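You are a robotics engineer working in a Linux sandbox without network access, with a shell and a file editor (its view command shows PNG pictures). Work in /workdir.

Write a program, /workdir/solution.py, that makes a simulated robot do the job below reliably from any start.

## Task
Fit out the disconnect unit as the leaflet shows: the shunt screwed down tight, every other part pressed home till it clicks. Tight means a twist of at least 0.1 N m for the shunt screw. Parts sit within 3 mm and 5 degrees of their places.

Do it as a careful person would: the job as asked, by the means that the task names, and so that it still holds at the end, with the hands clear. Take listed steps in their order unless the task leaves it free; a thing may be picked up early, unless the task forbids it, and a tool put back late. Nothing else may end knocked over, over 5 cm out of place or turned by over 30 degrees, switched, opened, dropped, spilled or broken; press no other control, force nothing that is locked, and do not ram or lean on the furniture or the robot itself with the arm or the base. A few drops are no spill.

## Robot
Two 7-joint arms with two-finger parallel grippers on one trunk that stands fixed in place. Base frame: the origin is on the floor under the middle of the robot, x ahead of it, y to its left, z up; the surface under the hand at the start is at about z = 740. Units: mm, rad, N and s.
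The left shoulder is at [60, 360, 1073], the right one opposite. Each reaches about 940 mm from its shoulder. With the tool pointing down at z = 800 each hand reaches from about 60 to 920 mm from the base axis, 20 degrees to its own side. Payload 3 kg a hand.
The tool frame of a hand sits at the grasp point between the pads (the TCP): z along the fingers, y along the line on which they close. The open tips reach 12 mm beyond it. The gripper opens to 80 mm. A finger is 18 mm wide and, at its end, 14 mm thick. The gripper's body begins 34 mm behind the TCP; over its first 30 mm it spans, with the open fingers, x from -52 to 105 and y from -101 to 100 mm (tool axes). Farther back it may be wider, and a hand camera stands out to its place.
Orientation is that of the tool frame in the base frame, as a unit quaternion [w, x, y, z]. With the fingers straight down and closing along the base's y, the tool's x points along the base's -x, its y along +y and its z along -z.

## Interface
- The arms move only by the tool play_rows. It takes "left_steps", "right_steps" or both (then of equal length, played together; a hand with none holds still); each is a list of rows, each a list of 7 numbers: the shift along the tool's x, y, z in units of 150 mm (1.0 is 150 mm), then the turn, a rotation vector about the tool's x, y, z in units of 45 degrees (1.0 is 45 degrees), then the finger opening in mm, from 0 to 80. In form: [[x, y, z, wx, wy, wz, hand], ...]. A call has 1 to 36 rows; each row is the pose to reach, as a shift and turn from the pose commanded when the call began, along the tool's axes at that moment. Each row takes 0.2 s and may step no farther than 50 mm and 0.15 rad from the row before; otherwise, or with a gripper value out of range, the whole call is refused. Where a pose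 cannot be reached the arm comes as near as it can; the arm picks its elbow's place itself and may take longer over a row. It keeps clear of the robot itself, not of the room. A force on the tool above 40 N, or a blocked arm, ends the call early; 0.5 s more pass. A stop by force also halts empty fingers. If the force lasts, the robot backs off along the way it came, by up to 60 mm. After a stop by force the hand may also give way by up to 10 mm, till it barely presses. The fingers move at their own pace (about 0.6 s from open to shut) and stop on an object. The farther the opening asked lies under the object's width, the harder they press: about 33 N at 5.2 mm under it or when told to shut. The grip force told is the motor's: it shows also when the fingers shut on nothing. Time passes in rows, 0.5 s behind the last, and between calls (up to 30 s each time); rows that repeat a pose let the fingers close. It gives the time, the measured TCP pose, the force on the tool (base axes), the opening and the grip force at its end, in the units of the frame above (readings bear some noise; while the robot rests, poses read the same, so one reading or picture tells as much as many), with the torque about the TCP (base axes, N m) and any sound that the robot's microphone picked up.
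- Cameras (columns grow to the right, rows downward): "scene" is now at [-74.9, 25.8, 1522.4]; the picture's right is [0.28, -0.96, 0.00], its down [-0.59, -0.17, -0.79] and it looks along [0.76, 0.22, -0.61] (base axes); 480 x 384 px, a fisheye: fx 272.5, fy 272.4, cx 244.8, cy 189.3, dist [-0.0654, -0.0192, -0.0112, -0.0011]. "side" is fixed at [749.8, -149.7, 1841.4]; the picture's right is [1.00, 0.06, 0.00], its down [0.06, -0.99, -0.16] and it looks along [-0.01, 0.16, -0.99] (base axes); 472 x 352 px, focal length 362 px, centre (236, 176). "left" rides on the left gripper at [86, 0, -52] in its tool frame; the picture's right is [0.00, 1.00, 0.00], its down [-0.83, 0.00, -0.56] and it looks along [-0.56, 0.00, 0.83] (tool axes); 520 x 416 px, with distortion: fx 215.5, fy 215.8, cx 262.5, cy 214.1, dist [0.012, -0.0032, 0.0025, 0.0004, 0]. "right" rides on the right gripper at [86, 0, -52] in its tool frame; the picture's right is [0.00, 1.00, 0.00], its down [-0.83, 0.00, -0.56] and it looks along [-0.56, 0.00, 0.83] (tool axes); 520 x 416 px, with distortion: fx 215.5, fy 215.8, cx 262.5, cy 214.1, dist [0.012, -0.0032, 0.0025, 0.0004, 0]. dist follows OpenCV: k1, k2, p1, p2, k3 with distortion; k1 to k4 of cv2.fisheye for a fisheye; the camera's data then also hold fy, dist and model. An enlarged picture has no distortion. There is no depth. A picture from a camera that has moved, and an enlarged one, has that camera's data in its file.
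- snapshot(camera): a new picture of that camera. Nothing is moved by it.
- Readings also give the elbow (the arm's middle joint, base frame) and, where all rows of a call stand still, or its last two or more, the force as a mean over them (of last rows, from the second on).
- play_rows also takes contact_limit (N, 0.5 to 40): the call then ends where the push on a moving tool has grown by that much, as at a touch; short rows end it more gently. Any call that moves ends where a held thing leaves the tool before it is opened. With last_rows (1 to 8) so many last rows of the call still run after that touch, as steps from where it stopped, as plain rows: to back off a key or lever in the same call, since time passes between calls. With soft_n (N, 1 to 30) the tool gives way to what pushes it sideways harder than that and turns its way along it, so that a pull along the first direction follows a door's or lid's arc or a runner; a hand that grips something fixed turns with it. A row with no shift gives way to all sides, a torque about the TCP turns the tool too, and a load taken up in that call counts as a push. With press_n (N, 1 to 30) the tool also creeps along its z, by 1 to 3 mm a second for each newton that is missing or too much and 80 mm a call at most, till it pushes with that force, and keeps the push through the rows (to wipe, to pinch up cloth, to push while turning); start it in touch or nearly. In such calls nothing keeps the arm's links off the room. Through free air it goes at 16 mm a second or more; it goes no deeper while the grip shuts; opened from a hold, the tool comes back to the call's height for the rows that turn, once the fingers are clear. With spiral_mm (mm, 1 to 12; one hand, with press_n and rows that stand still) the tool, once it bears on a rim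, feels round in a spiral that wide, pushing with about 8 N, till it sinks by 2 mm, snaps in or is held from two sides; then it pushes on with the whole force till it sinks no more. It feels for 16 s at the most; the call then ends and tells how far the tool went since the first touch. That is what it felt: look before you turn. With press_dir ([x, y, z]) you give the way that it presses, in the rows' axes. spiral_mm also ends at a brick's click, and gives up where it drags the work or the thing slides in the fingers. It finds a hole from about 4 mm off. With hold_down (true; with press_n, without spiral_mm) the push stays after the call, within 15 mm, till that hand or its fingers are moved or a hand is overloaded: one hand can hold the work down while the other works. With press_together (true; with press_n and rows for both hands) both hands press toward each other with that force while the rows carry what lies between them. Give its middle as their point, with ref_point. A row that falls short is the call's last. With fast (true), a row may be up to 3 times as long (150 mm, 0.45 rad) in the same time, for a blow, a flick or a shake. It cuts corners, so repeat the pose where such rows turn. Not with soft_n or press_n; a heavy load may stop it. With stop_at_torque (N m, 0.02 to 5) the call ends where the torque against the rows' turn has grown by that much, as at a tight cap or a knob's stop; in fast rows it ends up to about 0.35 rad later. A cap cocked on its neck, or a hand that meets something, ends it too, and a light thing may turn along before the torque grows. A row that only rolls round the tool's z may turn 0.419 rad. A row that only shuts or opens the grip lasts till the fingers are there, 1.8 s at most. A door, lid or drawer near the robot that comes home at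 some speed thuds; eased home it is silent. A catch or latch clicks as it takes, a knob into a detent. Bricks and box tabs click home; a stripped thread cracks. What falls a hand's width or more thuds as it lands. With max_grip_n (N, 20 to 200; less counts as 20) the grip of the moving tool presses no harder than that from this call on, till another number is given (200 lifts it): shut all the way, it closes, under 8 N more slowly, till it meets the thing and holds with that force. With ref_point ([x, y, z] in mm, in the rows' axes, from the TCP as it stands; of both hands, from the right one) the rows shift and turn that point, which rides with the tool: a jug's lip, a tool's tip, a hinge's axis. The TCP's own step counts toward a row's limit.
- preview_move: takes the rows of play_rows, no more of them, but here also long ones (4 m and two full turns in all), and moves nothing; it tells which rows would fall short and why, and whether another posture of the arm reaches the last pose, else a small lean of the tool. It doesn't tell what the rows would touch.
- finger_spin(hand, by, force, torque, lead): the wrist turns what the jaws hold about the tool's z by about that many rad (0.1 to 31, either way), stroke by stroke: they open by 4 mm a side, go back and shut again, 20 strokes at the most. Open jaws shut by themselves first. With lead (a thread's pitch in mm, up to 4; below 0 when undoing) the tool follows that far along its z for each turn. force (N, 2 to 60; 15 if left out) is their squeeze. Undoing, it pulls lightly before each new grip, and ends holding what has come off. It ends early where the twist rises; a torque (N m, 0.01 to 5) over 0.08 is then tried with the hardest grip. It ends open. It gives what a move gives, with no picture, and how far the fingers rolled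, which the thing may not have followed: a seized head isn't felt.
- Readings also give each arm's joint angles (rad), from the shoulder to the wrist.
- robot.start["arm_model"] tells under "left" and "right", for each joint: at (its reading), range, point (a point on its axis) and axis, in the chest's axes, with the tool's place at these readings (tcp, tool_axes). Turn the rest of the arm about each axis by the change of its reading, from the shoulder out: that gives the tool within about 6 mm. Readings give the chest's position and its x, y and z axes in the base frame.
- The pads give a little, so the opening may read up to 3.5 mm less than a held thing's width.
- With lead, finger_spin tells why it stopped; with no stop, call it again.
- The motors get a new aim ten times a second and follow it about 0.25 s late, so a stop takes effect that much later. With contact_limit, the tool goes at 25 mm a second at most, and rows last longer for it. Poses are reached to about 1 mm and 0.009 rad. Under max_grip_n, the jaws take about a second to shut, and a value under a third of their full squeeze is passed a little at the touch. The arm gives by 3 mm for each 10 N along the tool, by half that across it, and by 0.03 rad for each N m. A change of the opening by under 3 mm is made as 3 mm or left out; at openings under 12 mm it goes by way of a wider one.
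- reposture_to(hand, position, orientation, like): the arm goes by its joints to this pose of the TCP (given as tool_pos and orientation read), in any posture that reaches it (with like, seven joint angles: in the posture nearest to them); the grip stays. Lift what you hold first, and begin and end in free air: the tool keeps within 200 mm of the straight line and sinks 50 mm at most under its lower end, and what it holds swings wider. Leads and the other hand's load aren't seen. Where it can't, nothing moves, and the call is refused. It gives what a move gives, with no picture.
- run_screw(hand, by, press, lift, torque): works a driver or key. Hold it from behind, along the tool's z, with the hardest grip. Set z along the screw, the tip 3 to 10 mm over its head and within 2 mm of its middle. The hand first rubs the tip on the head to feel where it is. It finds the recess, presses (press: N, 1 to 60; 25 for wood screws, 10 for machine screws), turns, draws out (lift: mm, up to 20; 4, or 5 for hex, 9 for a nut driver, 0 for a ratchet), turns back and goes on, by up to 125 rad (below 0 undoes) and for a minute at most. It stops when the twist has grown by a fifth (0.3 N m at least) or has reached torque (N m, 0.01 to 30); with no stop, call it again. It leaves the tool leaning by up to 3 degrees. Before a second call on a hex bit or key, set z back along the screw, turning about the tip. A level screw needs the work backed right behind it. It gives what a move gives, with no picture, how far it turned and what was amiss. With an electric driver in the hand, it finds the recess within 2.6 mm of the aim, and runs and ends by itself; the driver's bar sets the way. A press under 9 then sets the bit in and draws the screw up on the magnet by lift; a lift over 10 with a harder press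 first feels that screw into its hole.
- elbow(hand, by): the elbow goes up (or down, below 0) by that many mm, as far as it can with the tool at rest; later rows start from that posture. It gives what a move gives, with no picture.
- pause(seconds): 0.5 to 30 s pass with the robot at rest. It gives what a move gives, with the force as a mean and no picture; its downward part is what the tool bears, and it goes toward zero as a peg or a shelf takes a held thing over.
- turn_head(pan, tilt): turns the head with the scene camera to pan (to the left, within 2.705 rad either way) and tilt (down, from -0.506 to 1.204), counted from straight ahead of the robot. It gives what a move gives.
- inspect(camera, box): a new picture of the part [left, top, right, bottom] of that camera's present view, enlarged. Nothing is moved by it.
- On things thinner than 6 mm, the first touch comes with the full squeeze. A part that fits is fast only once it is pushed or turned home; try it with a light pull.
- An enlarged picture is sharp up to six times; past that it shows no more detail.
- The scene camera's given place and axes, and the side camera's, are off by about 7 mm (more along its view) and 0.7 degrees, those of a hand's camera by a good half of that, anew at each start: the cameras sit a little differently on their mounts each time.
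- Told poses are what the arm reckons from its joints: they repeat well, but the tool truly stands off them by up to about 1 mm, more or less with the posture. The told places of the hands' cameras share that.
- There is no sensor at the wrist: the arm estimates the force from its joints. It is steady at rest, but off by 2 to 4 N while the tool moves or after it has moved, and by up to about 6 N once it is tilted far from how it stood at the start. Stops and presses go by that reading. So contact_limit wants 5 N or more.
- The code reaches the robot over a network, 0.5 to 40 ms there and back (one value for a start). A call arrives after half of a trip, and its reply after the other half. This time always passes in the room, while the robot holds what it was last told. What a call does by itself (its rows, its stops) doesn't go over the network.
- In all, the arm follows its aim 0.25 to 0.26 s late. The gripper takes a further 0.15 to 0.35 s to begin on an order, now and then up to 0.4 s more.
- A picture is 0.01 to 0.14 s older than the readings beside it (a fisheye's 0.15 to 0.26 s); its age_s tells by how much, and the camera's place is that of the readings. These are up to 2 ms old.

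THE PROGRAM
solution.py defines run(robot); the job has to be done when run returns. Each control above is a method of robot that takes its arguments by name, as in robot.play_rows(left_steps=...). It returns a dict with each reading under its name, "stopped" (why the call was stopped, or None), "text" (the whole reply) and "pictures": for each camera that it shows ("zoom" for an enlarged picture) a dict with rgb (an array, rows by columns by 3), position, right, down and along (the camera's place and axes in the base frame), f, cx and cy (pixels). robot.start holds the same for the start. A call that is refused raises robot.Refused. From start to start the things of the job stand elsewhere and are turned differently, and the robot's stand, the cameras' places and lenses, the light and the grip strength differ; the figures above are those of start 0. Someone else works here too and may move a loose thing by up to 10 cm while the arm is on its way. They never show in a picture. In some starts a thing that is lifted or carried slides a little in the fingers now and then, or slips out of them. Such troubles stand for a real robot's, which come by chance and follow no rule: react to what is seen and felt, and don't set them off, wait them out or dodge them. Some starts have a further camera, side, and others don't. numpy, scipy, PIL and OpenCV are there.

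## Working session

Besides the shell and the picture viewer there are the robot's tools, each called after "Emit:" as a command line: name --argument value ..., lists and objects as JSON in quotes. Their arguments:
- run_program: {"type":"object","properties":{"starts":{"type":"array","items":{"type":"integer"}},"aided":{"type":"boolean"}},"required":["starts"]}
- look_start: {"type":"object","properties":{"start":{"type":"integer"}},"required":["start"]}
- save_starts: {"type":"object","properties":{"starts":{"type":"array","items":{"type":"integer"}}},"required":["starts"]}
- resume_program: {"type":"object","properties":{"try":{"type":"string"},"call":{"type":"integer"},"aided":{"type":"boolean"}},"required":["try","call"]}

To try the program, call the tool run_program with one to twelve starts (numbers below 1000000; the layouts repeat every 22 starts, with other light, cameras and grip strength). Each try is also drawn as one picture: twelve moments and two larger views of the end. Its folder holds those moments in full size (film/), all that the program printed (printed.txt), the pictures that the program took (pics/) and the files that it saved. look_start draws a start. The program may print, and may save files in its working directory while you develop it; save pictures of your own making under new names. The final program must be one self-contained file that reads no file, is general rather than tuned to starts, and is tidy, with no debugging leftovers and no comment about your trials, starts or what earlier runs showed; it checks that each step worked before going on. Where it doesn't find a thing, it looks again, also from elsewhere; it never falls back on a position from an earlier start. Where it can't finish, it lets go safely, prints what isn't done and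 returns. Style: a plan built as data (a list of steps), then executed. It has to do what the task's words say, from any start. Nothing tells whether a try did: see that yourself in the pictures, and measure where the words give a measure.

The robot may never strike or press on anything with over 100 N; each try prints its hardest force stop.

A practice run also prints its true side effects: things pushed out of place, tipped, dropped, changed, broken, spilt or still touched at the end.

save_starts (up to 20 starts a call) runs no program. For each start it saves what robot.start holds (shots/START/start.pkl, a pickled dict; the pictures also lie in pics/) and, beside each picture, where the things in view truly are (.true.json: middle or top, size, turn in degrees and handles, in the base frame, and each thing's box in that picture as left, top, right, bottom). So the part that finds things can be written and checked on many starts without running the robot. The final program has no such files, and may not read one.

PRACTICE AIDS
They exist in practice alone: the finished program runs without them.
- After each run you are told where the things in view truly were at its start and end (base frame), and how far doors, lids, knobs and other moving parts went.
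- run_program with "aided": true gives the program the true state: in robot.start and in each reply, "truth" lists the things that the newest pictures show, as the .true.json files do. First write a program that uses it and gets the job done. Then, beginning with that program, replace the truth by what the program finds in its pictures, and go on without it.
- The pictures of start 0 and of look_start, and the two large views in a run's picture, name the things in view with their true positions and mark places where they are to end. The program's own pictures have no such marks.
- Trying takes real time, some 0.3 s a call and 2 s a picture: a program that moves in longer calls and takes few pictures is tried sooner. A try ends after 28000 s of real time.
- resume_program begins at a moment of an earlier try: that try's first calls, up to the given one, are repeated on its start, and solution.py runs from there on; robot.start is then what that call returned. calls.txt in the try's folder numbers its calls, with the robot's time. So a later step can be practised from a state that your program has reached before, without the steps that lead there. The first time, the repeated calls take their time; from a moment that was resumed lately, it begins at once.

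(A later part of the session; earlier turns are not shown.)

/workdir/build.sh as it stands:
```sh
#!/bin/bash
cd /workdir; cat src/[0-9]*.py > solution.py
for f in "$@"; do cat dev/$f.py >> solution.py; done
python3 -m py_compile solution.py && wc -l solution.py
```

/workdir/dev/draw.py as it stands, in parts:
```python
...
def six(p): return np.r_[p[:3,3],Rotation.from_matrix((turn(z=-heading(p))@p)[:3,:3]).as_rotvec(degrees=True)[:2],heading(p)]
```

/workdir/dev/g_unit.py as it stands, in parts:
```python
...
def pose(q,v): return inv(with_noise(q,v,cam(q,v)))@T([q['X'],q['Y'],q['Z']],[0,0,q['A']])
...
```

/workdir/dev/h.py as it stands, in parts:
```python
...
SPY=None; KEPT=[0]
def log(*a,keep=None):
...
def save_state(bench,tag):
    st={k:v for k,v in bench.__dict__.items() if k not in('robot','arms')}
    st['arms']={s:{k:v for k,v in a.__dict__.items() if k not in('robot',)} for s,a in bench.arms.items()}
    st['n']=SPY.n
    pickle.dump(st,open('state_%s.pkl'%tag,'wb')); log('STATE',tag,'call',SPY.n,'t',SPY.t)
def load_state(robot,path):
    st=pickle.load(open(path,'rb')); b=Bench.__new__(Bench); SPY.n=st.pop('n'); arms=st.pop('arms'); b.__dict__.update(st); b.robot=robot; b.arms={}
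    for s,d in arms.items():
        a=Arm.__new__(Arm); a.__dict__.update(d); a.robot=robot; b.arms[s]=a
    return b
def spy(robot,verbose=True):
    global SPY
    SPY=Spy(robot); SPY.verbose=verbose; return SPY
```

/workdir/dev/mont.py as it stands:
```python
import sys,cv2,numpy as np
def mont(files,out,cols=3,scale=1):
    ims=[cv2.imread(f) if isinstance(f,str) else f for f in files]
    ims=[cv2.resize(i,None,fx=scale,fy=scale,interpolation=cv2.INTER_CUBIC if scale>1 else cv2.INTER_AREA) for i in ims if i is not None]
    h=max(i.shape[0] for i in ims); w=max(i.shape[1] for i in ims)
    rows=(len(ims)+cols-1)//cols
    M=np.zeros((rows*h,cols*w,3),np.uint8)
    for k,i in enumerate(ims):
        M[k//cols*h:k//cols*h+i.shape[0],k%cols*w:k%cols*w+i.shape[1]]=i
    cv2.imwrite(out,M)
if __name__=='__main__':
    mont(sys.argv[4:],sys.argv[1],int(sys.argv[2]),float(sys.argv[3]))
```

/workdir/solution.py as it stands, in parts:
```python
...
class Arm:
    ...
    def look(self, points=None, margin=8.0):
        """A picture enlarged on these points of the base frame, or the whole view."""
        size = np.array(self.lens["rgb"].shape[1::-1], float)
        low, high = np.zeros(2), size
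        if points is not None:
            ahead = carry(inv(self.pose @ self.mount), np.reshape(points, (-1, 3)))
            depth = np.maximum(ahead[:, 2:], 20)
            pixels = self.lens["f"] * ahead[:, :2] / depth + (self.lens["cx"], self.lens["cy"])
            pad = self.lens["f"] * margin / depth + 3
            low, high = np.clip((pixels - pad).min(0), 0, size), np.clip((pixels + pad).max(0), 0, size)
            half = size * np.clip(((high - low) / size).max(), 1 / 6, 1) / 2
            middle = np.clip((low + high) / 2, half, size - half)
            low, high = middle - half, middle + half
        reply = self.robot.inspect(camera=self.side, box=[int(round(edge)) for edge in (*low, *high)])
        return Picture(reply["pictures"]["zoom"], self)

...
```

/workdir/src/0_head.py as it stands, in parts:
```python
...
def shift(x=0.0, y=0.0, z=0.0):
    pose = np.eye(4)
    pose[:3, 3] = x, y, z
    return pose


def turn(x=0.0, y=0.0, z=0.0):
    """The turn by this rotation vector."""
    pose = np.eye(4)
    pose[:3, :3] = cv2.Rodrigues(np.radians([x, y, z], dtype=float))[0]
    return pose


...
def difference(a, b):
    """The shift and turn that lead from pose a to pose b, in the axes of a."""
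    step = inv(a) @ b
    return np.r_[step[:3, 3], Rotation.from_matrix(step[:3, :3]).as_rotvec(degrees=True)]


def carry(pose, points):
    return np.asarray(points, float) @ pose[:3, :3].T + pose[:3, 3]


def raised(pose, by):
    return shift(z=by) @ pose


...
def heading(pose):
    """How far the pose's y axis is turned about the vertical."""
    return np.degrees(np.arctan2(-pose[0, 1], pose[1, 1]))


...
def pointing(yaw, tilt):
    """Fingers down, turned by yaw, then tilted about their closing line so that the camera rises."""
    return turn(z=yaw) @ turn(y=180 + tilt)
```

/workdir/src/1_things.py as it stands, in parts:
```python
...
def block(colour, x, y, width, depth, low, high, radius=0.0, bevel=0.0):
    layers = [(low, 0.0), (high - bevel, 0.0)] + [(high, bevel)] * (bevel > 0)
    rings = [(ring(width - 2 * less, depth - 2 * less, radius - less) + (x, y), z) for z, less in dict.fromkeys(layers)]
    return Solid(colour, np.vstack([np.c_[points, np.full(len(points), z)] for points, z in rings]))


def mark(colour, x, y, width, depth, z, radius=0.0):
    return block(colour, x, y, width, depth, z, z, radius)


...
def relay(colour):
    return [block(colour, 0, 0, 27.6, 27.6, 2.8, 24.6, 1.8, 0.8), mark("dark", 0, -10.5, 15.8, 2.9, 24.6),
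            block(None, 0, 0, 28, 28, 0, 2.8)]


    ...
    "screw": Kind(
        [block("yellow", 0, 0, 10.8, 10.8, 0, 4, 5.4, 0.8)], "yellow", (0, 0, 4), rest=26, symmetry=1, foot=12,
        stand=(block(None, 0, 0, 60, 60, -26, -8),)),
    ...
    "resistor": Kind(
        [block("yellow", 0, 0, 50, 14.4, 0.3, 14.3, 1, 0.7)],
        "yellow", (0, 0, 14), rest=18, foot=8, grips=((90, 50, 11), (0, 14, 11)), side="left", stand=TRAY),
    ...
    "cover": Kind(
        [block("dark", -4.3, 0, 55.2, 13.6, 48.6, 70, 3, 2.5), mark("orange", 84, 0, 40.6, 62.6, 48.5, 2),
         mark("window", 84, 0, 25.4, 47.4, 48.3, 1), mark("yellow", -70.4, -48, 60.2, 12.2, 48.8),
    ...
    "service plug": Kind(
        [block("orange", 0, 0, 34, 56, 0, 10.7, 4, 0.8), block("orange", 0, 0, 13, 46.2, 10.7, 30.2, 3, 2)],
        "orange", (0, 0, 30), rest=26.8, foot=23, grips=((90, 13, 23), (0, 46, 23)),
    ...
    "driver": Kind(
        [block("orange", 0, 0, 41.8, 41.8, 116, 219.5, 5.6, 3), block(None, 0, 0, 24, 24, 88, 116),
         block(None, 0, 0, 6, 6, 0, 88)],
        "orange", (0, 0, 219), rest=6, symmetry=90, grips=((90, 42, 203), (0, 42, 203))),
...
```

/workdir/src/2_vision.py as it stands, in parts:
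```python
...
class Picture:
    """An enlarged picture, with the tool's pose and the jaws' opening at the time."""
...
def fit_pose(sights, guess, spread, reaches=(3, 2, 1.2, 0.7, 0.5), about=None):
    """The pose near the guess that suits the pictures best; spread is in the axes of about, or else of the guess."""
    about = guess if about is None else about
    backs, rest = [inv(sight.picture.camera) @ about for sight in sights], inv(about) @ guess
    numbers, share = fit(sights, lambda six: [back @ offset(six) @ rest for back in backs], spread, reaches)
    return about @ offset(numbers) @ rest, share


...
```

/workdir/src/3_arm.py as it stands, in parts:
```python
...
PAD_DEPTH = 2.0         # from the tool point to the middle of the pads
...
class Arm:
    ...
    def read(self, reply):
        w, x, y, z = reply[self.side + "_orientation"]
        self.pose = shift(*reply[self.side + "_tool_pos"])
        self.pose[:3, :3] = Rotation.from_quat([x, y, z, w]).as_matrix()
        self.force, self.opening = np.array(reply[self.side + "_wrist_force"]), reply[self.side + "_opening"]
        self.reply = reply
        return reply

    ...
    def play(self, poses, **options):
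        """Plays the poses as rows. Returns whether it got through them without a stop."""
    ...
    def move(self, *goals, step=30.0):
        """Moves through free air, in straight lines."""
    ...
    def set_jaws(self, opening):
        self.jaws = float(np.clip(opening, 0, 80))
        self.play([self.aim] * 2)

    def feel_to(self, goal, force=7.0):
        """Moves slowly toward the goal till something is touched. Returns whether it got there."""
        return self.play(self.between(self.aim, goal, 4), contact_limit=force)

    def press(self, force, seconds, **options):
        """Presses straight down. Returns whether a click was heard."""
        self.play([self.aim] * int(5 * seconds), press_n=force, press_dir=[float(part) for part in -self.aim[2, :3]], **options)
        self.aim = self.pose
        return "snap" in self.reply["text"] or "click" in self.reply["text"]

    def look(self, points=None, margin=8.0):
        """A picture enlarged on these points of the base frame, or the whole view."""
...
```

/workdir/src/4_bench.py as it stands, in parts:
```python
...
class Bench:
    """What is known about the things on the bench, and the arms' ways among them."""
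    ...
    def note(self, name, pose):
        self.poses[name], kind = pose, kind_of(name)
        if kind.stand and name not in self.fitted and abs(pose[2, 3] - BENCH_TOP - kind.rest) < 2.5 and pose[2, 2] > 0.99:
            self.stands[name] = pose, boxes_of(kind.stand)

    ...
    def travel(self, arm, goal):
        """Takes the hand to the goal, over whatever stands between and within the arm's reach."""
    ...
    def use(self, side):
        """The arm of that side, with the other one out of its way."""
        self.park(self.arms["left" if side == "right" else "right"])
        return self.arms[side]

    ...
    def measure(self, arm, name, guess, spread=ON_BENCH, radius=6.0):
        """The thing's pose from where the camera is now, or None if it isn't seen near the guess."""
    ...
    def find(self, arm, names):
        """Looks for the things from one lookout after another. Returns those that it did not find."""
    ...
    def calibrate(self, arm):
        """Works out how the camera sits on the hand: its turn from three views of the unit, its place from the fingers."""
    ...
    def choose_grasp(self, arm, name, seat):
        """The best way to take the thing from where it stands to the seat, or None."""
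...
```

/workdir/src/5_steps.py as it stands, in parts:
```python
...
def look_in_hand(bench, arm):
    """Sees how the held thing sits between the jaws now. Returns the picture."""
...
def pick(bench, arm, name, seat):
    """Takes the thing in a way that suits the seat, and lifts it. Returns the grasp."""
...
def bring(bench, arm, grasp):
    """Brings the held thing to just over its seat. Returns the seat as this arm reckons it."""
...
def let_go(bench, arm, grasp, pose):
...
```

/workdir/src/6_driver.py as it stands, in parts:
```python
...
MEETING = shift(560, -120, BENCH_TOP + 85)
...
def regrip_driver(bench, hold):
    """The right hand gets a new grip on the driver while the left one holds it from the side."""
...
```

```bash
cd /workdir && python3 - <<'E'
import re
s=open('src/1_things.py').read()
s=s.replace('''    layers = [(low, 0.0), (high - bevel, 0.0)] + [(high, bevel)] * (bevel > 0)
''','''    """An upright block; radius rounds its upright edges, bevel those of its top."""
    layers = [(low, 0.0), (high - bevel, 0.0), (high - 0.29 * bevel, 0.29 * bevel), (high, bevel)]
''')
s=s.replace("2.8, 24.6, 1.8, 0.8)","2.8, 24.6, 1.8, 1.4)").replace("0, 4, 5.4, 0.8)","0, 4, 5.4, 1.3)").replace("0.3, 14.3, 1, 0.7)","0.3, 14.3, 1, 1)")
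s=s.replace("48.6, 70, 3, 2.5)","48.6, 70, 3, 3)").replace("0, 10.7, 4, 0.8)","0, 10.7, 4, 1.3)").replace("10.7, 30.2, 3, 2)","10.7, 30.2, 3, 3)")
s=s.replace('''        [block("orange", 0, 0, 41.8, 41.8, 116, 219.5, 5.6, 3), block(None, 0, 0, 24, 24, 88, 116),
         block(None, 0, 0, 6, 6, 0, 88)],''','''        [block("orange", 0, 0, 42, 42, 116.9, 219.5, 6.7, 6), mark("dark", 0, 0, 9.9, 2.2, 219.5),
         mark("dark", 0, 0, 2.2, 9.9, 219.5), block(None, 0, 0, 32, 32, 88, 116.7), block(None, 0, 0, 6.4, 6.4, 0, 88)],''')
open('src/1_things.py','w').write(s)
E
cat > dev/t1.py <<'E'
def snap(arm,name,points=None,margin=10):
    p=arm.look(points,margin); cv2.imwrite(name+'.png',np.clip(p.image,0,255).astype(np.uint8)[:,:,::-1])
    pickle.dump(dict(image=np.clip(p.image+.5,0,255).astype(np.uint8),focal=p.focal,centre=p.centre,tool=p.tool,opening=p.opening,mount=arm.mount,side=arm.side,pose=p.tool@arm.hold if arm.held else None),open(name+'.pkl','wb'))
def run(robot):
    robot=spy(robot,False); b=Bench(robot)
    R=b.use('right')
    print('missing',b.find(R,['unit','block','shunt','cartridge fuse','service plug','screw 1','screw 2']))
    b.note('driver',raised(b.poses['block'],6))
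    b.calibrate(R)
    L=b.use('left')
    print('missing',b.find(L,['cover','resistor','white relay','orange relay','blue fuse','red fuse']))
    b.calibrate(L)
    save_state(b,'ready')
    R=b.use('right'); U=b.poses['unit']
    g=pick(b,R,'shunt',U@shift(5,-37,47.8))
    seat=bring(b,R,g)
    goal=seat@inv(R.hold)
    R.feel_to(raised(goal,-2)); print('left to go',(R.pose-goal)[:3,3])
    R.press(10,1); print('left to go',(R.pose-goal)[:3,3])
    let_go(b,R,g,seat); b.fitted.add('shunt')
    s=b.measure(R,'shunt',seat,[1,1,2,1,1,1]); print('after',None if s is None else difference(seat,s))
    save_state(b,'shunt')
    name='driver'; pose=b.poses[name]
    g=b.choose_grasp(R,name,MEETING); R.jaws=66.
    b.travel(R,raised(pose@inv(g.hold),45))
    sight=b.sight(R.look(),name)
    seen,share=fit_pose([sight],pose,[4,4,.3,1,1,4],(6,4,3,2,1,.6),about=pose); log('driver',difference(pose,seen),share,six(seen@inv(g.hold)),keep=(sight,seen))
    tool=seen@inv(g.hold); R.move(raised(tool,25)); R.feel_to(tool,10)
    R.hold=inv(R.pose)@seen; R.set_jaws(0); R.held=name; del b.poses[name]
    look_in_hand(b,R)
    R.move(raised(tool,85),step=10)
    look_in_hand(b,R)
    save_state(b,'lifted')
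    yaw=heading(inv(g.hold))
    regrip_driver(b,inv(shift(z=198)@pointing(yaw,0)@shift(z=-PAD_DEPTH)))
    look_in_hand(b,R)
    save_state(b,'inline')
    scr=b.poses['screw 1']; yaw=heading(R.pose@R.hold)
    b.travel(R,shift(*scr[:2,3],scr[2,3]+4+25)@turn(z=yaw)@inv(R.hold))
    seen=b.measure(R,'screw 1',scr); print('screw',difference(scr,seen)); b.note('screw 1',seen)
    R.move(shift(*seen[:2,3],scr[2,3]+4+6)@turn(z=yaw)@inv(R.hold))
    snap(R,'tip1',carry(R.pose@R.hold,[[0,0,-15],[0,0,20]]))
    save_state(b,'overscrew')
    SPY.verbose=True
    R.read(robot.run_screw(hand='right',by=20,press=6,lift=20)); print(R.reply['text'])
    snap(R,'tip2',carry(R.pose@R.hold,[[0,0,-30],[0,0,20]]))
    save_state(b,'withscrew')
E
./build.sh draw h t1
```

```text
1007 solution.py
```

Emit:
run_program --starts '[2]' --aided true

```text
start 2: the program crashed; ended at 11 s after 4 calls; force stops 0; side effects: none; picture: runs/013_start2/film.png
truly, at the start (base frame, mm): copper shunt middle [886.0, -204.0, 750.0], turned -103.0 degrees; shunt screw middle [643.0, -297.0, 762.0], turned -74.0 degrees; shunt screw middle [651.0, -326.0, 762.0], turned -74.0 degrees; cartridge fuse middle [626.0, -237.0, 771.0], turned -74.0 degrees; precharge resistor middle [700.0, 171.0, 761.0], turned -74.0 degrees; precharge relay middle [650.0, 350.0, 765.0], turned -74.0 degrees; heater relay middle [663.0, 302.0, 765.0], turned -74.0 degrees; large blade fuse middle [676.0, 255.0, 763.0], turned -74.0 degrees; large blade fuse middle [685.0, 223.0, 763.0], turned -74.0 degrees; clear cover middle [832.0, 270.0, 776.0], turned -91.0 degrees; service plug middle [664.0, -370.0, 771.0], turned -74.0 degrees; fuse holder middle [643.0, -297.0, 755.0], turned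 -74.0 degrees; relay holder middle [676.0, 255.0, 749.0], turned -74.0 degrees; electric cross screwdriver middle [851.0, -426.0, 899.0], turned -84.0 degrees; tool block middle [852.0, -425.0, 775.0], turned -84.0 degrees
truly, at the end (base frame, mm): copper shunt middle [886.0, -204.0, 750.0], turned -103.0 degrees; shunt screw middle [643.0, -297.0, 762.0], turned -74.0 degrees; shunt screw middle [651.0, -326.0, 762.0], turned -74.0 degrees; cartridge fuse middle [626.0, -237.0, 771.0], turned -74.0 degrees; precharge resistor middle [700.0, 171.0, 761.0], turned -74.0 degrees; precharge relay middle [650.0, 350.0, 765.0], turned -74.0 degrees; heater relay middle [663.0, 302.0, 765.0], turned -74.0 degrees; large blade fuse middle [676.0, 255.0, 763.0], turned -74.0 degrees; large blade fuse middle [685.0, 223.0, 763.0], turned -74.0 degrees; clear cover middle [832.0, 270.0, 776.0], turned -91.0 degrees; service plug middle [664.0, -370.0, 771.0], turned -74.0 degrees; fuse holder middle [643.0, -297.0, 755.0], turned -74.0 degrees; electric cross screwdriver middle [851.0, -426.0, 899.0], turned -84.0 degrees; way bar (green end pushed in: it drives in; red: o middle [846.0, -426.0, 848.0], slid to 5.0 (shut -5.0, open 5.0); electric cross screwdriver shaft middle [852.0, -425.0, 795.0], turned to -0.0 degrees (shut 0.0, open 360.0); tool block middle [852.0, -425.0, 775.0], turned -84.0 degrees
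truly, parts that move: way bar (green end pushed in: it drives in; red: o slides from -5 (shut) to 5 (open) mm: 5 at the start, 5 to 5 on the way, 5 at the end; electric cross screwdriver shaft turns from 0 (shut) to 360 (open) degrees: -0 at the start, -0 to -0 on the way, -0 at the end
Traceback (most recent call last):
  File "solution.py", line 967, in run
    print('missing',b.find(R,['unit','block','shunt','cartridge fuse','service plug','screw 1','screw 2']))
                    ~~~~~~^^^^^^^^^^^^^^^^^^^^^^^^^^^^^^^^^^^^^^^^^^^^^^^^^^^^^^^^^^^^^^^^^^^^^^^^^^^^^^^^
  File "solution.py", line 735, in find
    picture = arm.look()
  File "solution.py", line 577, in look
    self.read(self.robot.inspect(camera=self.side, box=[int(round(edge)) for edge in (*low, *high)]))
    ~~~~~~~~~^^^^^^^^^^^^^^^^^^^^^^^^^^^^^^^^^^^^^^^^^^^^^^^^^^^^^^^^^^^^^^^^^^^^^^^^^^^^^^^^^^^^^^^^
  File "solution.py", line 492, in read
    w, x, y, z = reply[self.side + "_orientation"]
                 ~~~~~^^^^^^^^^^^^^^^^^^^^^^^^^^^^
KeyError: 'right_orientation'
```

```bash
cd /workdir && python3 - <<'E'
s=open('src/3_arm.py').read()
s=s.replace('''        self.read(self.robot.inspect(camera=self.side, box=[int(round(edge)) for edge in (*low, *high)]))
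        return Picture(self.reply["pictures"]["zoom"], self)''','''        reply = self.robot.inspect(camera=self.side, box=[int(round(edge)) for edge in (*low, *high)])
        return Picture(reply["pictures"]["zoom"], self)''')
open('src/3_arm.py','w').write(s)
E
./build.sh draw h t1
```

```text
1007 solution.py
```

Emit:
run_program --starts '[2]' --aided true

```text
start 2: the program ran to its end; ended at 228 s after 99 calls; force stops 0; side effects: du driver power is still touched; picture: runs/014_start2/film.png
truly, at the start (base frame, mm): copper shunt middle [886.0, -204.0, 750.0], turned -103.0 degrees; shunt screw middle [643.0, -297.0, 762.0], turned -74.0 degrees; shunt screw middle [651.0, -326.0, 762.0], turned -74.0 degrees; cartridge fuse middle [626.0, -237.0, 771.0], turned -74.0 degrees; precharge resistor middle [700.0, 171.0, 761.0], turned -74.0 degrees; precharge relay middle [650.0, 350.0, 765.0], turned -74.0 degrees; heater relay middle [663.0, 302.0, 765.0], turned -74.0 degrees; large blade fuse middle [676.0, 255.0, 763.0], turned -74.0 degrees; large blade fuse middle [685.0, 223.0, 763.0], turned -74.0 degrees; clear cover middle [832.0, 270.0, 776.0], turned -91.0 degrees; service plug middle [664.0, -370.0, 771.0], turned -74.0 degrees; fuse holder middle [643.0, -297.0, 755.0], turned -74.0 degrees; relay holder middle [676.0, 255.0, 749.0], turned -74.0 degrees; electric cross screwdriver middle [851.0, -426.0, 899.0], turned -84.0 degrees; tool block middle [852.0, -425.0, 775.0], turned -84.0 degrees
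truly, at the end (base frame, mm): copper shunt middle [733.0, -55.0, 798.0], turned -90.0 degrees; shunt screw middle [643.0, -297.0, 762.0], turned -74.0 degrees; shunt screw middle [651.0, -326.0, 762.0], turned -135.0 degrees; cartridge fuse middle [626.0, -237.0, 771.0], turned -74.0 degrees; precharge resistor middle [700.0, 171.0, 761.0], turned -74.0 degrees; precharge relay middle [650.0, 350.0, 765.0], turned -74.0 degrees; heater relay middle [663.0, 302.0, 765.0], turned -74.0 degrees; large blade fuse middle [676.0, 255.0, 763.0], turned -74.0 degrees; large blade fuse middle [685.0, 223.0, 763.0], turned -74.0 degrees; clear cover middle [832.0, 270.0, 776.0], turned -91.0 degrees; service plug middle [664.0, -370.0, 771.0], turned -74.0 degrees; electric cross screwdriver middle [651.0, -327.0, 960.0], turned -89.0 degrees; way bar (green end pushed in: it drives in; red: o middle [646.0, -326.0, 910.0], slid to 5.0 (shut -5.0, open 5.0); electric cross screwdriver shaft middle [651.0, -326.0, 856.0], turned to -769.5 degrees (shut 0.0, open 360.0); fuse holder middle [643.0, -297.0, 755.0], turned -74.0 degrees; tool block middle [851.0, -425.0, 775.0], turned -84.0 degrees
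truly, parts that move: way bar (green end pushed in: it drives in; red: o slides from -5 (shut) to 5 (open) mm: 5 at the start, 5 to 5 on the way, 5 at the end; electric cross screwdriver shaft turns from 0 (shut) to 360 (open) degrees: -0 at the start, -769.5 to -0 on the way, -769.5 at the end
missing []
missing []
left to go [-0.2  -0.32  0.97]
left to go [-0.2  -0.12  0.07]
after [-1.4  -0.32 -0.68  1.71  0.06 -0.01]
screw [-4.07  1.54  0.    0.   -0.   -0.09]
  [98] 228.3 run_screw r {'by': 20, 'press': 6, 'lift': 20} p[650.5, -326.8, 1007.7] F[0.4, -1.1, -2.7] o42.1 g29.0 turned: 0.0 / stopped: nothing hangs on the bit
time_s: 228.3
left_tool_pos: [439.9, 420.3, 1090.5]
left_orientation: [0.0, 0.707, 0.708, 0.002]
left_wrist_force: [0.3, -0.5, -0.5]
left_mean force: [0.4, -0.54, -0.51]
left_ft_torque: [0.1, -0.01, 0.01]
left_opening: 72.2
left_grip_force: 0.0
left_joint angles: [0.379, -0.59, -0.476, 2.529, -0.286, 1.162, -1.48]
left_elbow: [-33.0, 437.9, 1375.8]
right_tool_pos: [650.5, -326.8, 1007.7]
right_orientation: [-0.004, 1.0, 0.005, 0.0]
right_wrist_force: [0.4, -1.1, -2.7]
right_mean force: [0.41, -0.97, -2.77]
right_ft_torque: [0.25, 0.01, -0.05]
right_opening: 42.1
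right_grip_force: 29.0
right_joint angles: [-0.173, 0.199, 0.237, 1.988, -0.047, 0.962, -3.063]
right_elbow: [202.1, -365.1, 1367.1]
chest position: [0.1, 0.0, 1073.0]
chest axes: [[1.0, 0.0, -0.0001], [0.0, 1.0, 0.0], [0.0001, 0.0, 1.0]]
head pan, tilt: [0.351, 0.873]
turned: 0.0
stopped: nothing hangs on the bit
STATE withscrew call 99 t 228.3
```

```bash
cd /workdir && python3 dev/mont.py view/m1.png 2 1 runs/014_start2/tip1.png runs/014_start2/tip2.png; tail -12 runs/014_start2/trace.txt | cut -c1-200; tail -5 runs/014_start2/calls.txt
```

```text
  [88] 123.6 play_rows r  p[559.8, -120.2, 1023.4] F[-1.1, -1.3, 1.6] o42.1 g29.2 
  [89] 124.9 play_rows l  p[561.1, -117.2, 959.4] F[1.5, -2.8, 1.8] o72.2 g0.0 
  [90] 126.0 play_rows l  p[560.8, -71.8, 958.9] F[3.5, -4.6, 1.4] o72.2 g0.1 
  [91] 128.0 play_rows l  p[559.7, 132.1, 960.0] F[4.8, -3.0, 0.3] o72.2 g0.0 
  [92] 131.1 play_rows l  p[439.8, 420.5, 1090.5] F[-0.1, 0.0, -0.9] o72.2 g0.2 
in hand driver [-0.14 -0.39 -0.23  0.02 -0.07 -0.02] 0.98 k010
STATE inline call 93 t 131.1
  [94] 134.3 play_rows r  p[654.5, -326.8, 994.1] F[-0.8, -1.5, -0.6] o42.1 g29.0 
  [96] 135.1 play_rows r  p[649.6, -325.2, 975.9] F[0.7, -1.8, 0.3] o42.1 g29.1 
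STATE overscrew call 97 t 135.1
  [98] 228.3 run_screw r {'by': 20, 'press': 6, 'lift': 20} p[650.5, -326.8, 1007.7] F[0.4, -1.1, -2.7] o42.1 g29.0 turned: 0.0 / stopped: nothing hangs on the bit
STATE withscrew call 99 t 228.3
95 134.3 s inspect
96 135.1 s play_rows
97 135.2 s inspect
98 228.3 s run_screw
99 228.4 s inspect
```

View /workdir/view/m1.png

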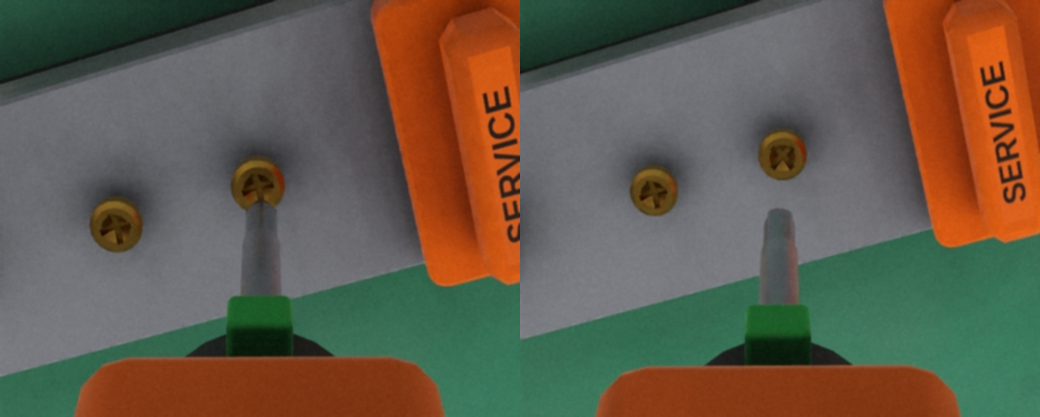

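```bash
cd /workdir && python3 - <<'E'
s=open('dev/t1.py').read()
open('dev/snap.py','w').write('\n\n'+s[:s.index('def run')]+'''
def truth(r,*keys):
    out=[]
    for t in r.get('truth',[]) if isinstance(r.get('truth'),list) else r.get('truth',{}).get('things',[]):
        if any(k in t['name'] for k in keys): out.append({k:v for k,v in t.items() if k not in('box','size','handles')})
    return out
''')
E
cat > dev/t2.py <<'E'
def run(robot):
    robot=spy(robot); b=load_state(robot,'/workdir/runs/014_start2/state_overscrew.pkl'); R=b.arms['right']
    scr=b.poses['screw 1']; print('screw',six(scr)); print('tip',six(R.pose@R.hold),'hold',six(R.hold))
    r=robot.snapshot(camera='right'); print(truth(r,'screw'))
    yaw=heading(R.pose@R.hold)
    def tip(): return (R.pose@R.hold)[:3,3]-scr[:3,3]
    goal=shift(*scr[:2,3],scr[2,3]+4+3)@turn(z=yaw)@inv(R.hold)
    for i in range(2):
        miss=goal[:3,3]-(R.pose@R.hold)[:3,3]+(goal@R.hold)[:3,3]-goal[:3,3]
        R.play([shift(*miss)@R.aim]*2); print('tip',tip())
    for i in range(9):
        R.play([raised(R.aim,-1)]*3); print('tip',tip(),R.force, [ (t['name'][-8:],t.get('centre'),t.get('yaw'),t.get('turned_to')) for t in truth(robot.snapshot(camera='right'),'shaft','shunt screw')][1:])
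        if i in(4,8): snap(R,'d%d'%i,carry(R.pose@R.hold,[[0,0,-15],[0,0,20]]))
    R.move(raised(R.aim,25),step=5)
    snap(R,'up',carry(R.pose@R.hold,[[0,0,-30],[0,0,20]]))
E
./build.sh draw h snap t2
```

```text
986 solution.py
```

Emit:
resume_program --try "runs/014_start2" --call 97 --aided true

```text
start 2: the program ran to its end; ended at 149 s after 25 calls; force stops 0; side effects: du driver power is still touched; picture: runs/015_start2/film.png
truly, at the start (base frame, mm): copper shunt middle [886.0, -204.0, 750.0], turned -103.0 degrees; shunt screw middle [643.0, -297.0, 762.0], turned -74.0 degrees; shunt screw middle [651.0, -326.0, 762.0], turned -74.0 degrees; cartridge fuse middle [626.0, -237.0, 771.0], turned -74.0 degrees; precharge resistor middle [700.0, 171.0, 761.0], turned -74.0 degrees; precharge relay middle [650.0, 350.0, 765.0], turned -74.0 degrees; heater relay middle [663.0, 302.0, 765.0], turned -74.0 degrees; large blade fuse middle [676.0, 255.0, 763.0], turned -74.0 degrees; large blade fuse middle [685.0, 223.0, 763.0], turned -74.0 degrees; clear cover middle [832.0, 270.0, 776.0], turned -91.0 degrees; service plug middle [664.0, -370.0, 771.0], turned -74.0 degrees; fuse holder middle [643.0, -297.0, 755.0], turned -74.0 degrees; relay holder middle [676.0, 255.0, 749.0], turned -74.0 degrees; electric cross screwdriver middle [851.0, -426.0, 899.0], turned -84.0 degrees; tool block middle [852.0, -425.0, 775.0], turned -84.0 degrees
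truly, at the end (base frame, mm): copper shunt middle [733.0, -55.0, 798.0], turned -90.0 degrees; shunt screw middle [643.0, -297.0, 762.0], turned -74.0 degrees; shunt screw middle [651.0, -326.0, 763.0], turned 86.0 degrees; cartridge fuse middle [626.0, -237.0, 771.0], turned -74.0 degrees; precharge resistor middle [700.0, 171.0, 761.0], turned -74.0 degrees; precharge relay middle [650.0, 350.0, 765.0], turned -74.0 degrees; heater relay middle [663.0, 302.0, 765.0], turned -74.0 degrees; large blade fuse middle [676.0, 255.0, 763.0], turned -74.0 degrees; large blade fuse middle [685.0, 223.0, 763.0], turned -74.0 degrees; clear cover middle [832.0, 270.0, 776.0], turned -91.0 degrees; service plug middle [664.0, -370.0, 771.0], turned -74.0 degrees; electric cross screwdriver middle [650.0, -326.0, 942.0], turned -89.0 degrees; way bar (green end pushed in: it drives in; red: o middle [645.0, -326.0, 891.0], slid to 5.0 (shut -5.0, open 5.0); electric cross screwdriver shaft middle [650.0, -326.0, 838.0], turned to -637.4 degrees (shut 0.0, open 360.0); fuse holder middle [643.0, -297.0, 755.0], turned -74.0 degrees; tool block middle [851.0, -425.0, 775.0], turned -84.0 degrees
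truly, parts that move: way bar (green end pushed in: it drives in; red: o slides from -5 (shut) to 5 (open) mm: 5 at the start, 5 to 5 on the way, 5 at the end; electric cross screwdriver shaft turns from 0 (shut) to 360 (open) degrees: -0 at the start, -637.4 to -0 on the way, -637.4 at the end
screw [ 649.8  -325.42  766.      0.     -0.     -0.45]
tip [ 650.17 -325.7   776.     -0.15    0.13   90.43] hold [   0.96    0.1   199.9     0.   -179.98   90.14]
[{'name': 'shunt screw', 'centre': [643.0, -297.0, 762.0], 'yaw': -74.0, 'tilt': 0, 'foot_top_z': [754.0, 770.0]}, {'name': 'shunt screw', 'centre': [651.0, -326.0, 762.0], 'yaw': -74.0, 'tilt': 0, 'foot_top_z': [754.0, 770.0]}, {'name': 'electric cross screwdriver', 'centre': [650.0, -326.0, 928.0], 'yaw': -89.0, 'tilt': 0, 'foot_top_z': [861.0, 996.0]}, {'name': 'electric cross screwdriver shaft', 'centre': [650.0, -326.0, 825.0], 'moves': 'turns', 'axis': [0.0, 0.01, 1.0], 'pivot': [650.0, -327.0, 775.0], 'now': -0.0, 'shut_open': [0.0, 360.0]}]
tip [-0.23 -0.08  6.7 ]
tip [-0.23 -0.08  6.8 ]
tip [-0.33  0.12  5.6 ] [ 0.4 -0.2 -0.3] [('nt screw', [651.0, -326.0, 762.0], -74.0, None), ('er shaft', [649.0, -326.0, 820.0], None, None)]
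tip [-0.13  0.02  4.5 ] [ 0.2  0.9 -0.9] [('nt screw', [651.0, -326.0, 762.0], -74.0, None), ('er shaft', [649.0, -326.0, 819.0], None, None)]
tip [-0.03  0.02  4.6 ] [ 0.1  1.  -1. ] [('nt screw', [651.0, -326.0, 762.0], -74.0, None), ('er shaft', [650.0, -326.0, 819.0], None, None)]
tip [-0.03 -0.08  3.5 ] [ 0.3 -0.1  0.1] [('nt screw', [650.0, -326.0, 763.0], -74.0, None), ('er shaft', [650.0, -326.0, 818.0], None, None)]
tip [ 0.37 -0.08  3.2 ] [ 0.3  0.1 -0.1] [('nt screw', [650.0, -326.0, 763.0], -74.0, None), ('er shaft', [650.0, -326.0, 818.0], None, None)]
tip [0.67 0.12 2.6 ] [0.3 0.3 2. ] [('nt screw', [650.0, -326.0, 762.0], -75.0, None), ('er shaft', [650.0, -326.0, 817.0], None, None)]
tip [0.77 0.22 2.6 ] [0.4 0.1 3.2] [('nt screw', [651.0, -326.0, 762.0], -97.0, None), ('er shaft', [650.0, -326.0, 817.0], None, None)]
tip [ 1.17 -0.27  2.  ] [ 0.5 -0.2  5.1] [('nt screw', [651.0, -326.0, 762.0], 149.0, None), ('er shaft', [651.0, -326.0, 817.0], None, None)]
tip [ 1.07 -0.27  2.  ] [0.  0.7 6.7] [('nt screw', [651.0, -326.0, 762.0], -152.0, None), ('er shaft', [651.0, -326.0, 816.0], None, None)]
```

```bash
cd /workdir && python3 dev/mont.py view/m1.png 3 1 runs/015_start2/d4.png runs/015_start2/d8.png runs/015_start2/up.png; cat runs/015_start2/trace.txt | cut -c1-120 | tail -4
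```

```text
  [114] 145.1 play_rows r  p[650.0, -324.7, 968.5] F[0.4, 0.1, 3.2] o41.7 g28.9 
  [116] 146.3 play_rows r  p[650.0, -325.2, 967.9] F[0.5, -0.2, 5.1] o41.7 g28.3 
  [118] 147.4 play_rows r  p[649.9, -325.2, 967.9] F[0.0, 0.7, 6.7] o41.7 g28.2 
  [121] 149.2 play_rows r  p[650.1, -325.5, 989.2] F[0.2, -0.9, 0.0] o42.1 g29.5 
```

View /workdir/view/m1.png

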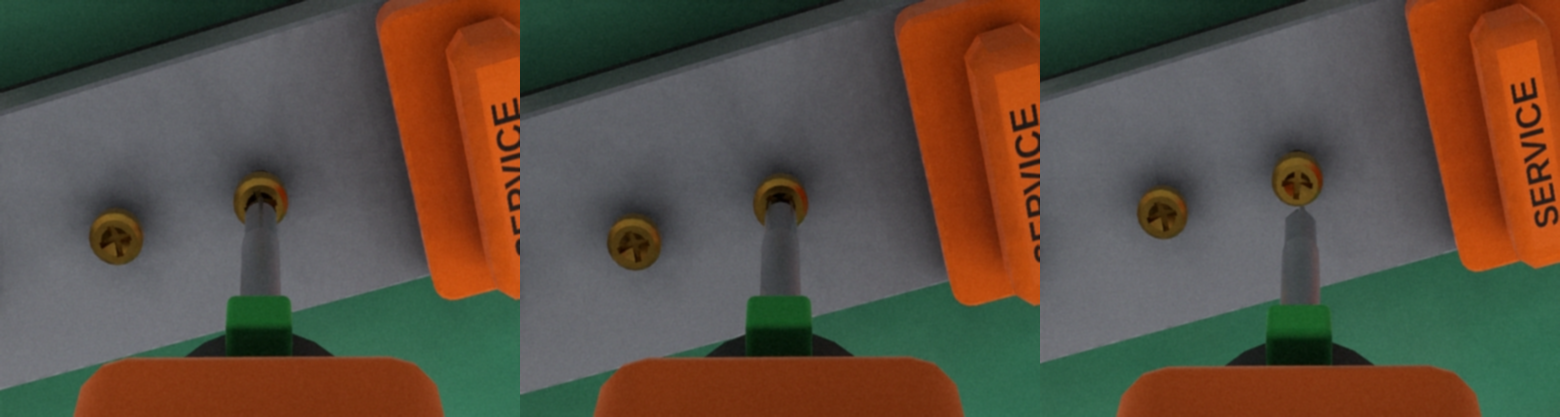

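```bash
cd /workdir && ls runs/014_start2/film runs/015_start2/film; python3 -c "
from PIL import Image; import glob
print(Image.open(sorted(glob.glob('runs/014_start2/film/*'))[8]).size, Image.open('runs/014_start2/film.png').size)"
```

```text
runs/014_start2/film:
00_0s.png
01_14s.png
02_30s.png
03_47s.png
04_58s.png
05_73s.png
06_78s.png
07_89s.png
08_102s.png
09_115s.png
10_131s.png
11_228s.png

runs/015_start2/film:
00_0s.png
01_14s.png
02_30s.png
03_47s.png
04_58s.png
05_73s.png
06_84s.png
07_97s.png
08_109s.png
09_122s.png
10_138s.png
11_149s.png
(640, 400) (1280, 1000)
```

View /workdir/runs/014_start2/film.png

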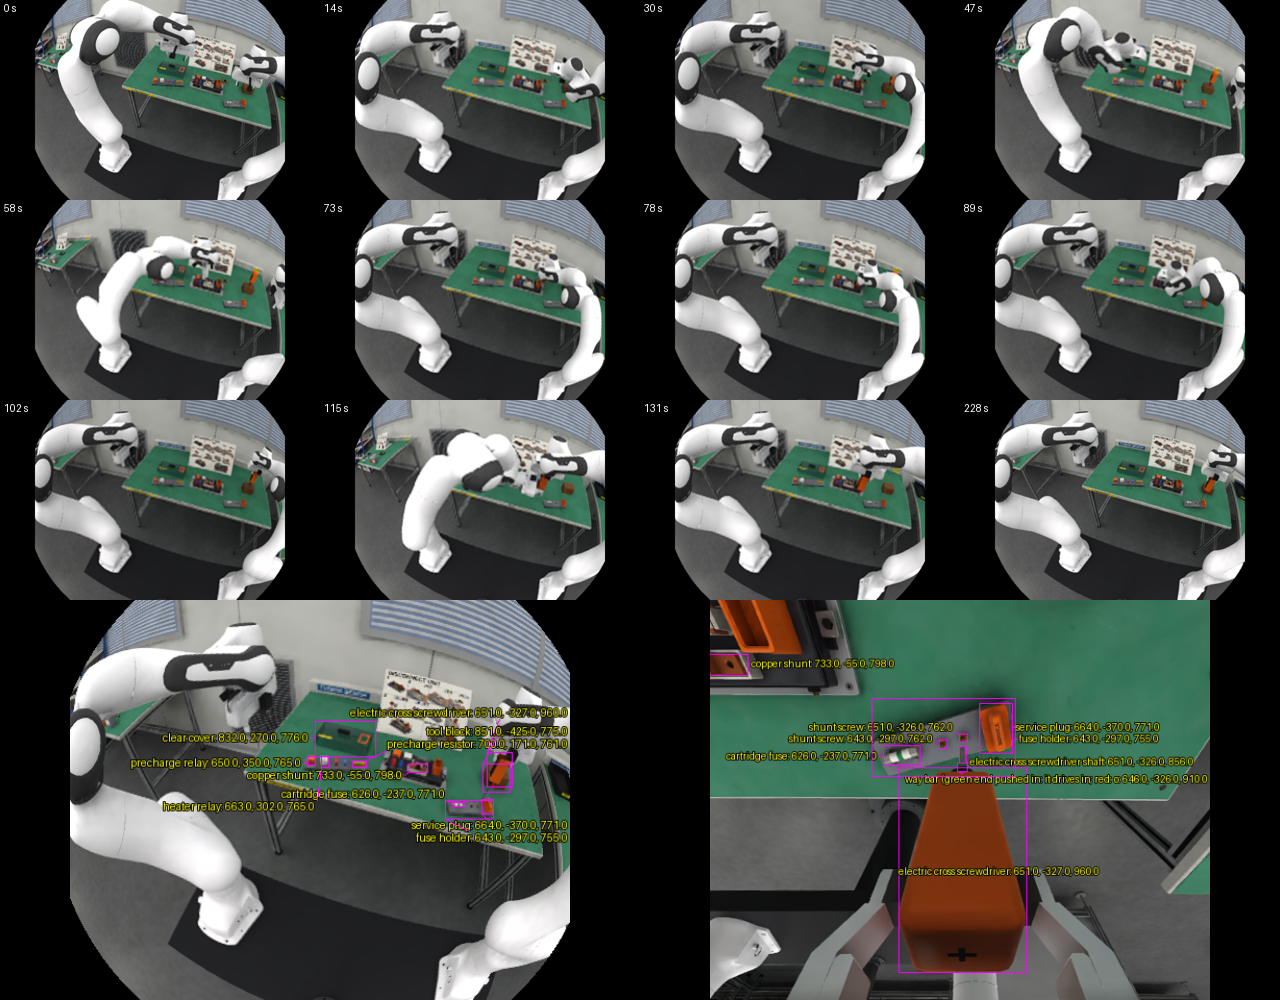

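```bash
cd /workdir && cat > dev/t2.py <<'E'
def run(robot):
    robot=spy(robot,False); b=load_state(robot,'/workdir/runs/014_start2/state_overscrew.pkl'); R=b.arms['right']
    scr=shift(1.1,-.3,0)@b.poses['screw 1']
    yaw=heading(R.pose@R.hold)
    def tip(): return (R.pose@R.hold)[:3,3]-scr[:3,3]
    def state():
        T=truth(robot.snapshot(camera='right'),'shaft','shunt screw')
        print('tip',tip(),R.force,[(t['centre'],t['yaw'],t['tilt']) if 'yaw' in t else (t['pivot'],t['now']) for t in T][1:])
    def goto(z):
        goal=shift(*scr[:2,3],scr[2,3]+z)@turn(z=yaw)@inv(R.hold)
        R.move(goal,step=5)
        miss=(goal@R.hold)[:3,3]-(R.pose@R.hold)[:3,3]
        R.play([shift(*miss)@R.aim]*2); state()
    goto(7)
    for i in range(12):
        R.play([raised(R.aim,-1)]*3)
        if i>2: state()
        if R.force[2]>2.5: break
    for i in range(8):
        R.play([raised(R.aim,1)]*3); state()
    R.move(raised(R.aim,15),step=3); state()
    snap(R,'up',carry(R.pose@R.hold,[[0,0,-30],[0,0,20]]))
    if truth(robot.snapshot(camera='right'),'shunt screw')[1]['centre'][2]<765:
      for press in (3,8):
        goto(9)
        R.read(robot.run_screw(hand='right',by=1,press=press,lift=12)); R.aim=R.pose; print(press,R.reply['time_s'],R.reply['stopped']); state()
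        if truth(robot.snapshot(camera='right'),'shunt screw')[1]['centre'][2]>765: break
E
./build.sh draw h snap t2
```

```text
998 solution.py
```

Emit:
resume_program --try "runs/014_start2" --call 97 --aided true

```text
start 2: the program ran to its end; ended at 356 s after 46 calls; force stops 0; side effects: du driver power is still touched; picture: runs/016_start2/film.png
truly, at the start (base frame, mm): copper shunt middle [886.0, -204.0, 750.0], turned -103.0 degrees; shunt screw middle [643.0, -297.0, 762.0], turned -74.0 degrees; shunt screw middle [651.0, -326.0, 762.0], turned -74.0 degrees; cartridge fuse middle [626.0, -237.0, 771.0], turned -74.0 degrees; precharge resistor middle [700.0, 171.0, 761.0], turned -74.0 degrees; precharge relay middle [650.0, 350.0, 765.0], turned -74.0 degrees; heater relay middle [663.0, 302.0, 765.0], turned -74.0 degrees; large blade fuse middle [676.0, 255.0, 763.0], turned -74.0 degrees; large blade fuse middle [685.0, 223.0, 763.0], turned -74.0 degrees; clear cover middle [832.0, 270.0, 776.0], turned -91.0 degrees; service plug middle [664.0, -370.0, 771.0], turned -74.0 degrees; fuse holder middle [643.0, -297.0, 755.0], turned -74.0 degrees; relay holder middle [676.0, 255.0, 749.0], turned -74.0 degrees; electric cross screwdriver middle [851.0, -426.0, 899.0], turned -84.0 degrees; tool block middle [852.0, -425.0, 775.0], turned -84.0 degrees
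truly, at the end (base frame, mm): copper shunt middle [733.0, -55.0, 798.0], turned -90.0 degrees; shunt screw middle [643.0, -297.0, 762.0], turned -74.0 degrees; shunt screw middle [652.0, -326.0, 763.0], turned -44.0 degrees; cartridge fuse middle [626.0, -237.0, 771.0], turned -74.0 degrees; precharge resistor middle [700.0, 171.0, 761.0], turned -74.0 degrees; precharge relay middle [650.0, 350.0, 765.0], turned -74.0 degrees; heater relay middle [663.0, 302.0, 765.0], turned -74.0 degrees; large blade fuse middle [676.0, 255.0, 763.0], turned -74.0 degrees; large blade fuse middle [685.0, 223.0, 763.0], turned -74.0 degrees; clear cover middle [832.0, 270.0, 776.0], turned -91.0 degrees; service plug middle [664.0, -370.0, 771.0], turned -74.0 degrees; electric cross screwdriver middle [653.0, -326.0, 922.0], turned -89.0 degrees; way bar (green end pushed in: it drives in; red: o middle [648.0, -326.0, 872.0], slid to 5.0 (shut -5.0, open 5.0); electric cross screwdriver shaft middle [653.0, -326.0, 818.0], turned to -1485.2 degrees (shut 0.0, open 360.0); fuse holder middle [643.0, -297.0, 755.0], turned -74.0 degrees; tool block middle [851.0, -425.0, 775.0], turned -84.0 degrees
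truly, parts that move: way bar (green end pushed in: it drives in; red: o slides from -5 (shut) to 5 (open) mm: 5 at the start, 5 to 5 on the way, 5 at the end; electric cross screwdriver shaft turns from 0 (shut) to 360 (open) degrees: -0 at the start, -1485.2 to -0 on the way, -1485.2 at the end
tip [ 0.07 -0.28  8.  ] [-0.1 -1.  -0.5] [([651.0, -326.0, 762.0], -74.0, 0), ([651.0, -327.0, 773.0], -0.0)]
tip [ 0.27 -0.38  3.4 ] [-0.6 -1.   0.2] [([651.0, -326.0, 763.0], -74.0, 1), ([651.0, -327.0, 769.0], -0.0)]
tip [ 0.37 -0.38  2.9 ] [-0.4 -1.6  0.9] [([651.0, -326.0, 763.0], -74.0, 2), ([651.0, -327.0, 768.0], -0.0)]
tip [ 0.57 -0.17  2.6 ] [-0.6 -1.1  2.1] [([651.0, -326.0, 762.0], -75.0, 2), ([651.0, -327.0, 768.0], 0.0)]
tip [0.17 0.12 2.9 ] [-0.9 -0.9  7.1] [([651.0, -326.0, 763.0], -131.0, 2), ([651.0, -326.0, 768.0], -54.7)]
tip [0.67 0.02 2.7 ] [-0.8 -0.5  3.2] [([651.0, -326.0, 762.0], 133.0, 1), ([651.0, -327.0, 768.0], -196.3)]
tip [-0.03 -0.18  2.3 ] [-0.2  0.2 -0.2] [([651.0, -326.0, 762.0], 113.0, 2), ([651.0, -327.0, 767.0], -250.1)]
tip [-0.03 -0.18  2.4 ] [-0.3  0.2 -0.1] [([651.0, -326.0, 763.0], 113.0, 2), ([651.0, -327.0, 768.0], -250.1)]
tip [-0.03 -0.38  4.5 ] [-0.8  0.1 -0.7] [([651.0, -326.0, 763.0], 113.0, 3), ([651.0, -327.0, 770.0], -250.1)]
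tip [ 0.07 -0.48  5.4 ] [-1.1 -0.4 -0.4] [([651.0, -326.0, 763.0], 113.0, 3), ([651.0, -327.0, 771.0], -250.1)]
tip [-0.13 -0.28  6.5 ] [-0.7 -0.8 -0.7] [([651.0, -326.0, 763.0], 113.0, 3), ([651.0, -327.0, 772.0], -250.1)]
tip [-0.03 -0.68  7.5 ] [-0.9 -0.6  0.2] [([651.0, -326.0, 763.0], 113.0, 3), ([651.0, -327.0, 773.0], -250.1)]
tip [-0.03 -0.68  8.4 ] [-1.2 -0.7  0.1] [([651.0, -326.0, 763.0], 113.0, 3), ([651.0, -327.0, 774.0], -250.1)]
tip [-0.43 -0.28 23.3 ] [-1.5 -0.2 -0.2] [([651.0, -326.0, 763.0], 113.0, 3), ([650.0, -327.0, 789.0], -250.1)]
tip [0.27 0.32 9.6 ] [-0.6 -0.7  1.7] [([651.0, -326.0, 763.0], 113.0, 3), ([651.0, -326.0, 775.0], -250.1)]
3 266.6 nothing hangs on the bit
tip [ 0.57 -0.27 34.21] [-0.7 -1.4 -4.8] [([651.0, -326.0, 762.0], 175.0, 0), ([651.0, -326.0, 800.0], -844.3)]
tip [0.17 0.72 9.3 ] [ 0.9  0.  -2.4] [([651.0, -326.0, 762.0], 175.0, 0), ([651.0, -325.0, 775.0], -844.3)]
8 355.9 the bit has found no recess
tip [ 2.27 -0.38  4.  ] [-0.1 -0.8 -3.8] [([652.0, -326.0, 763.0], -44.0, 8), ([653.0, -326.0, 769.0], -1485.2)]
```

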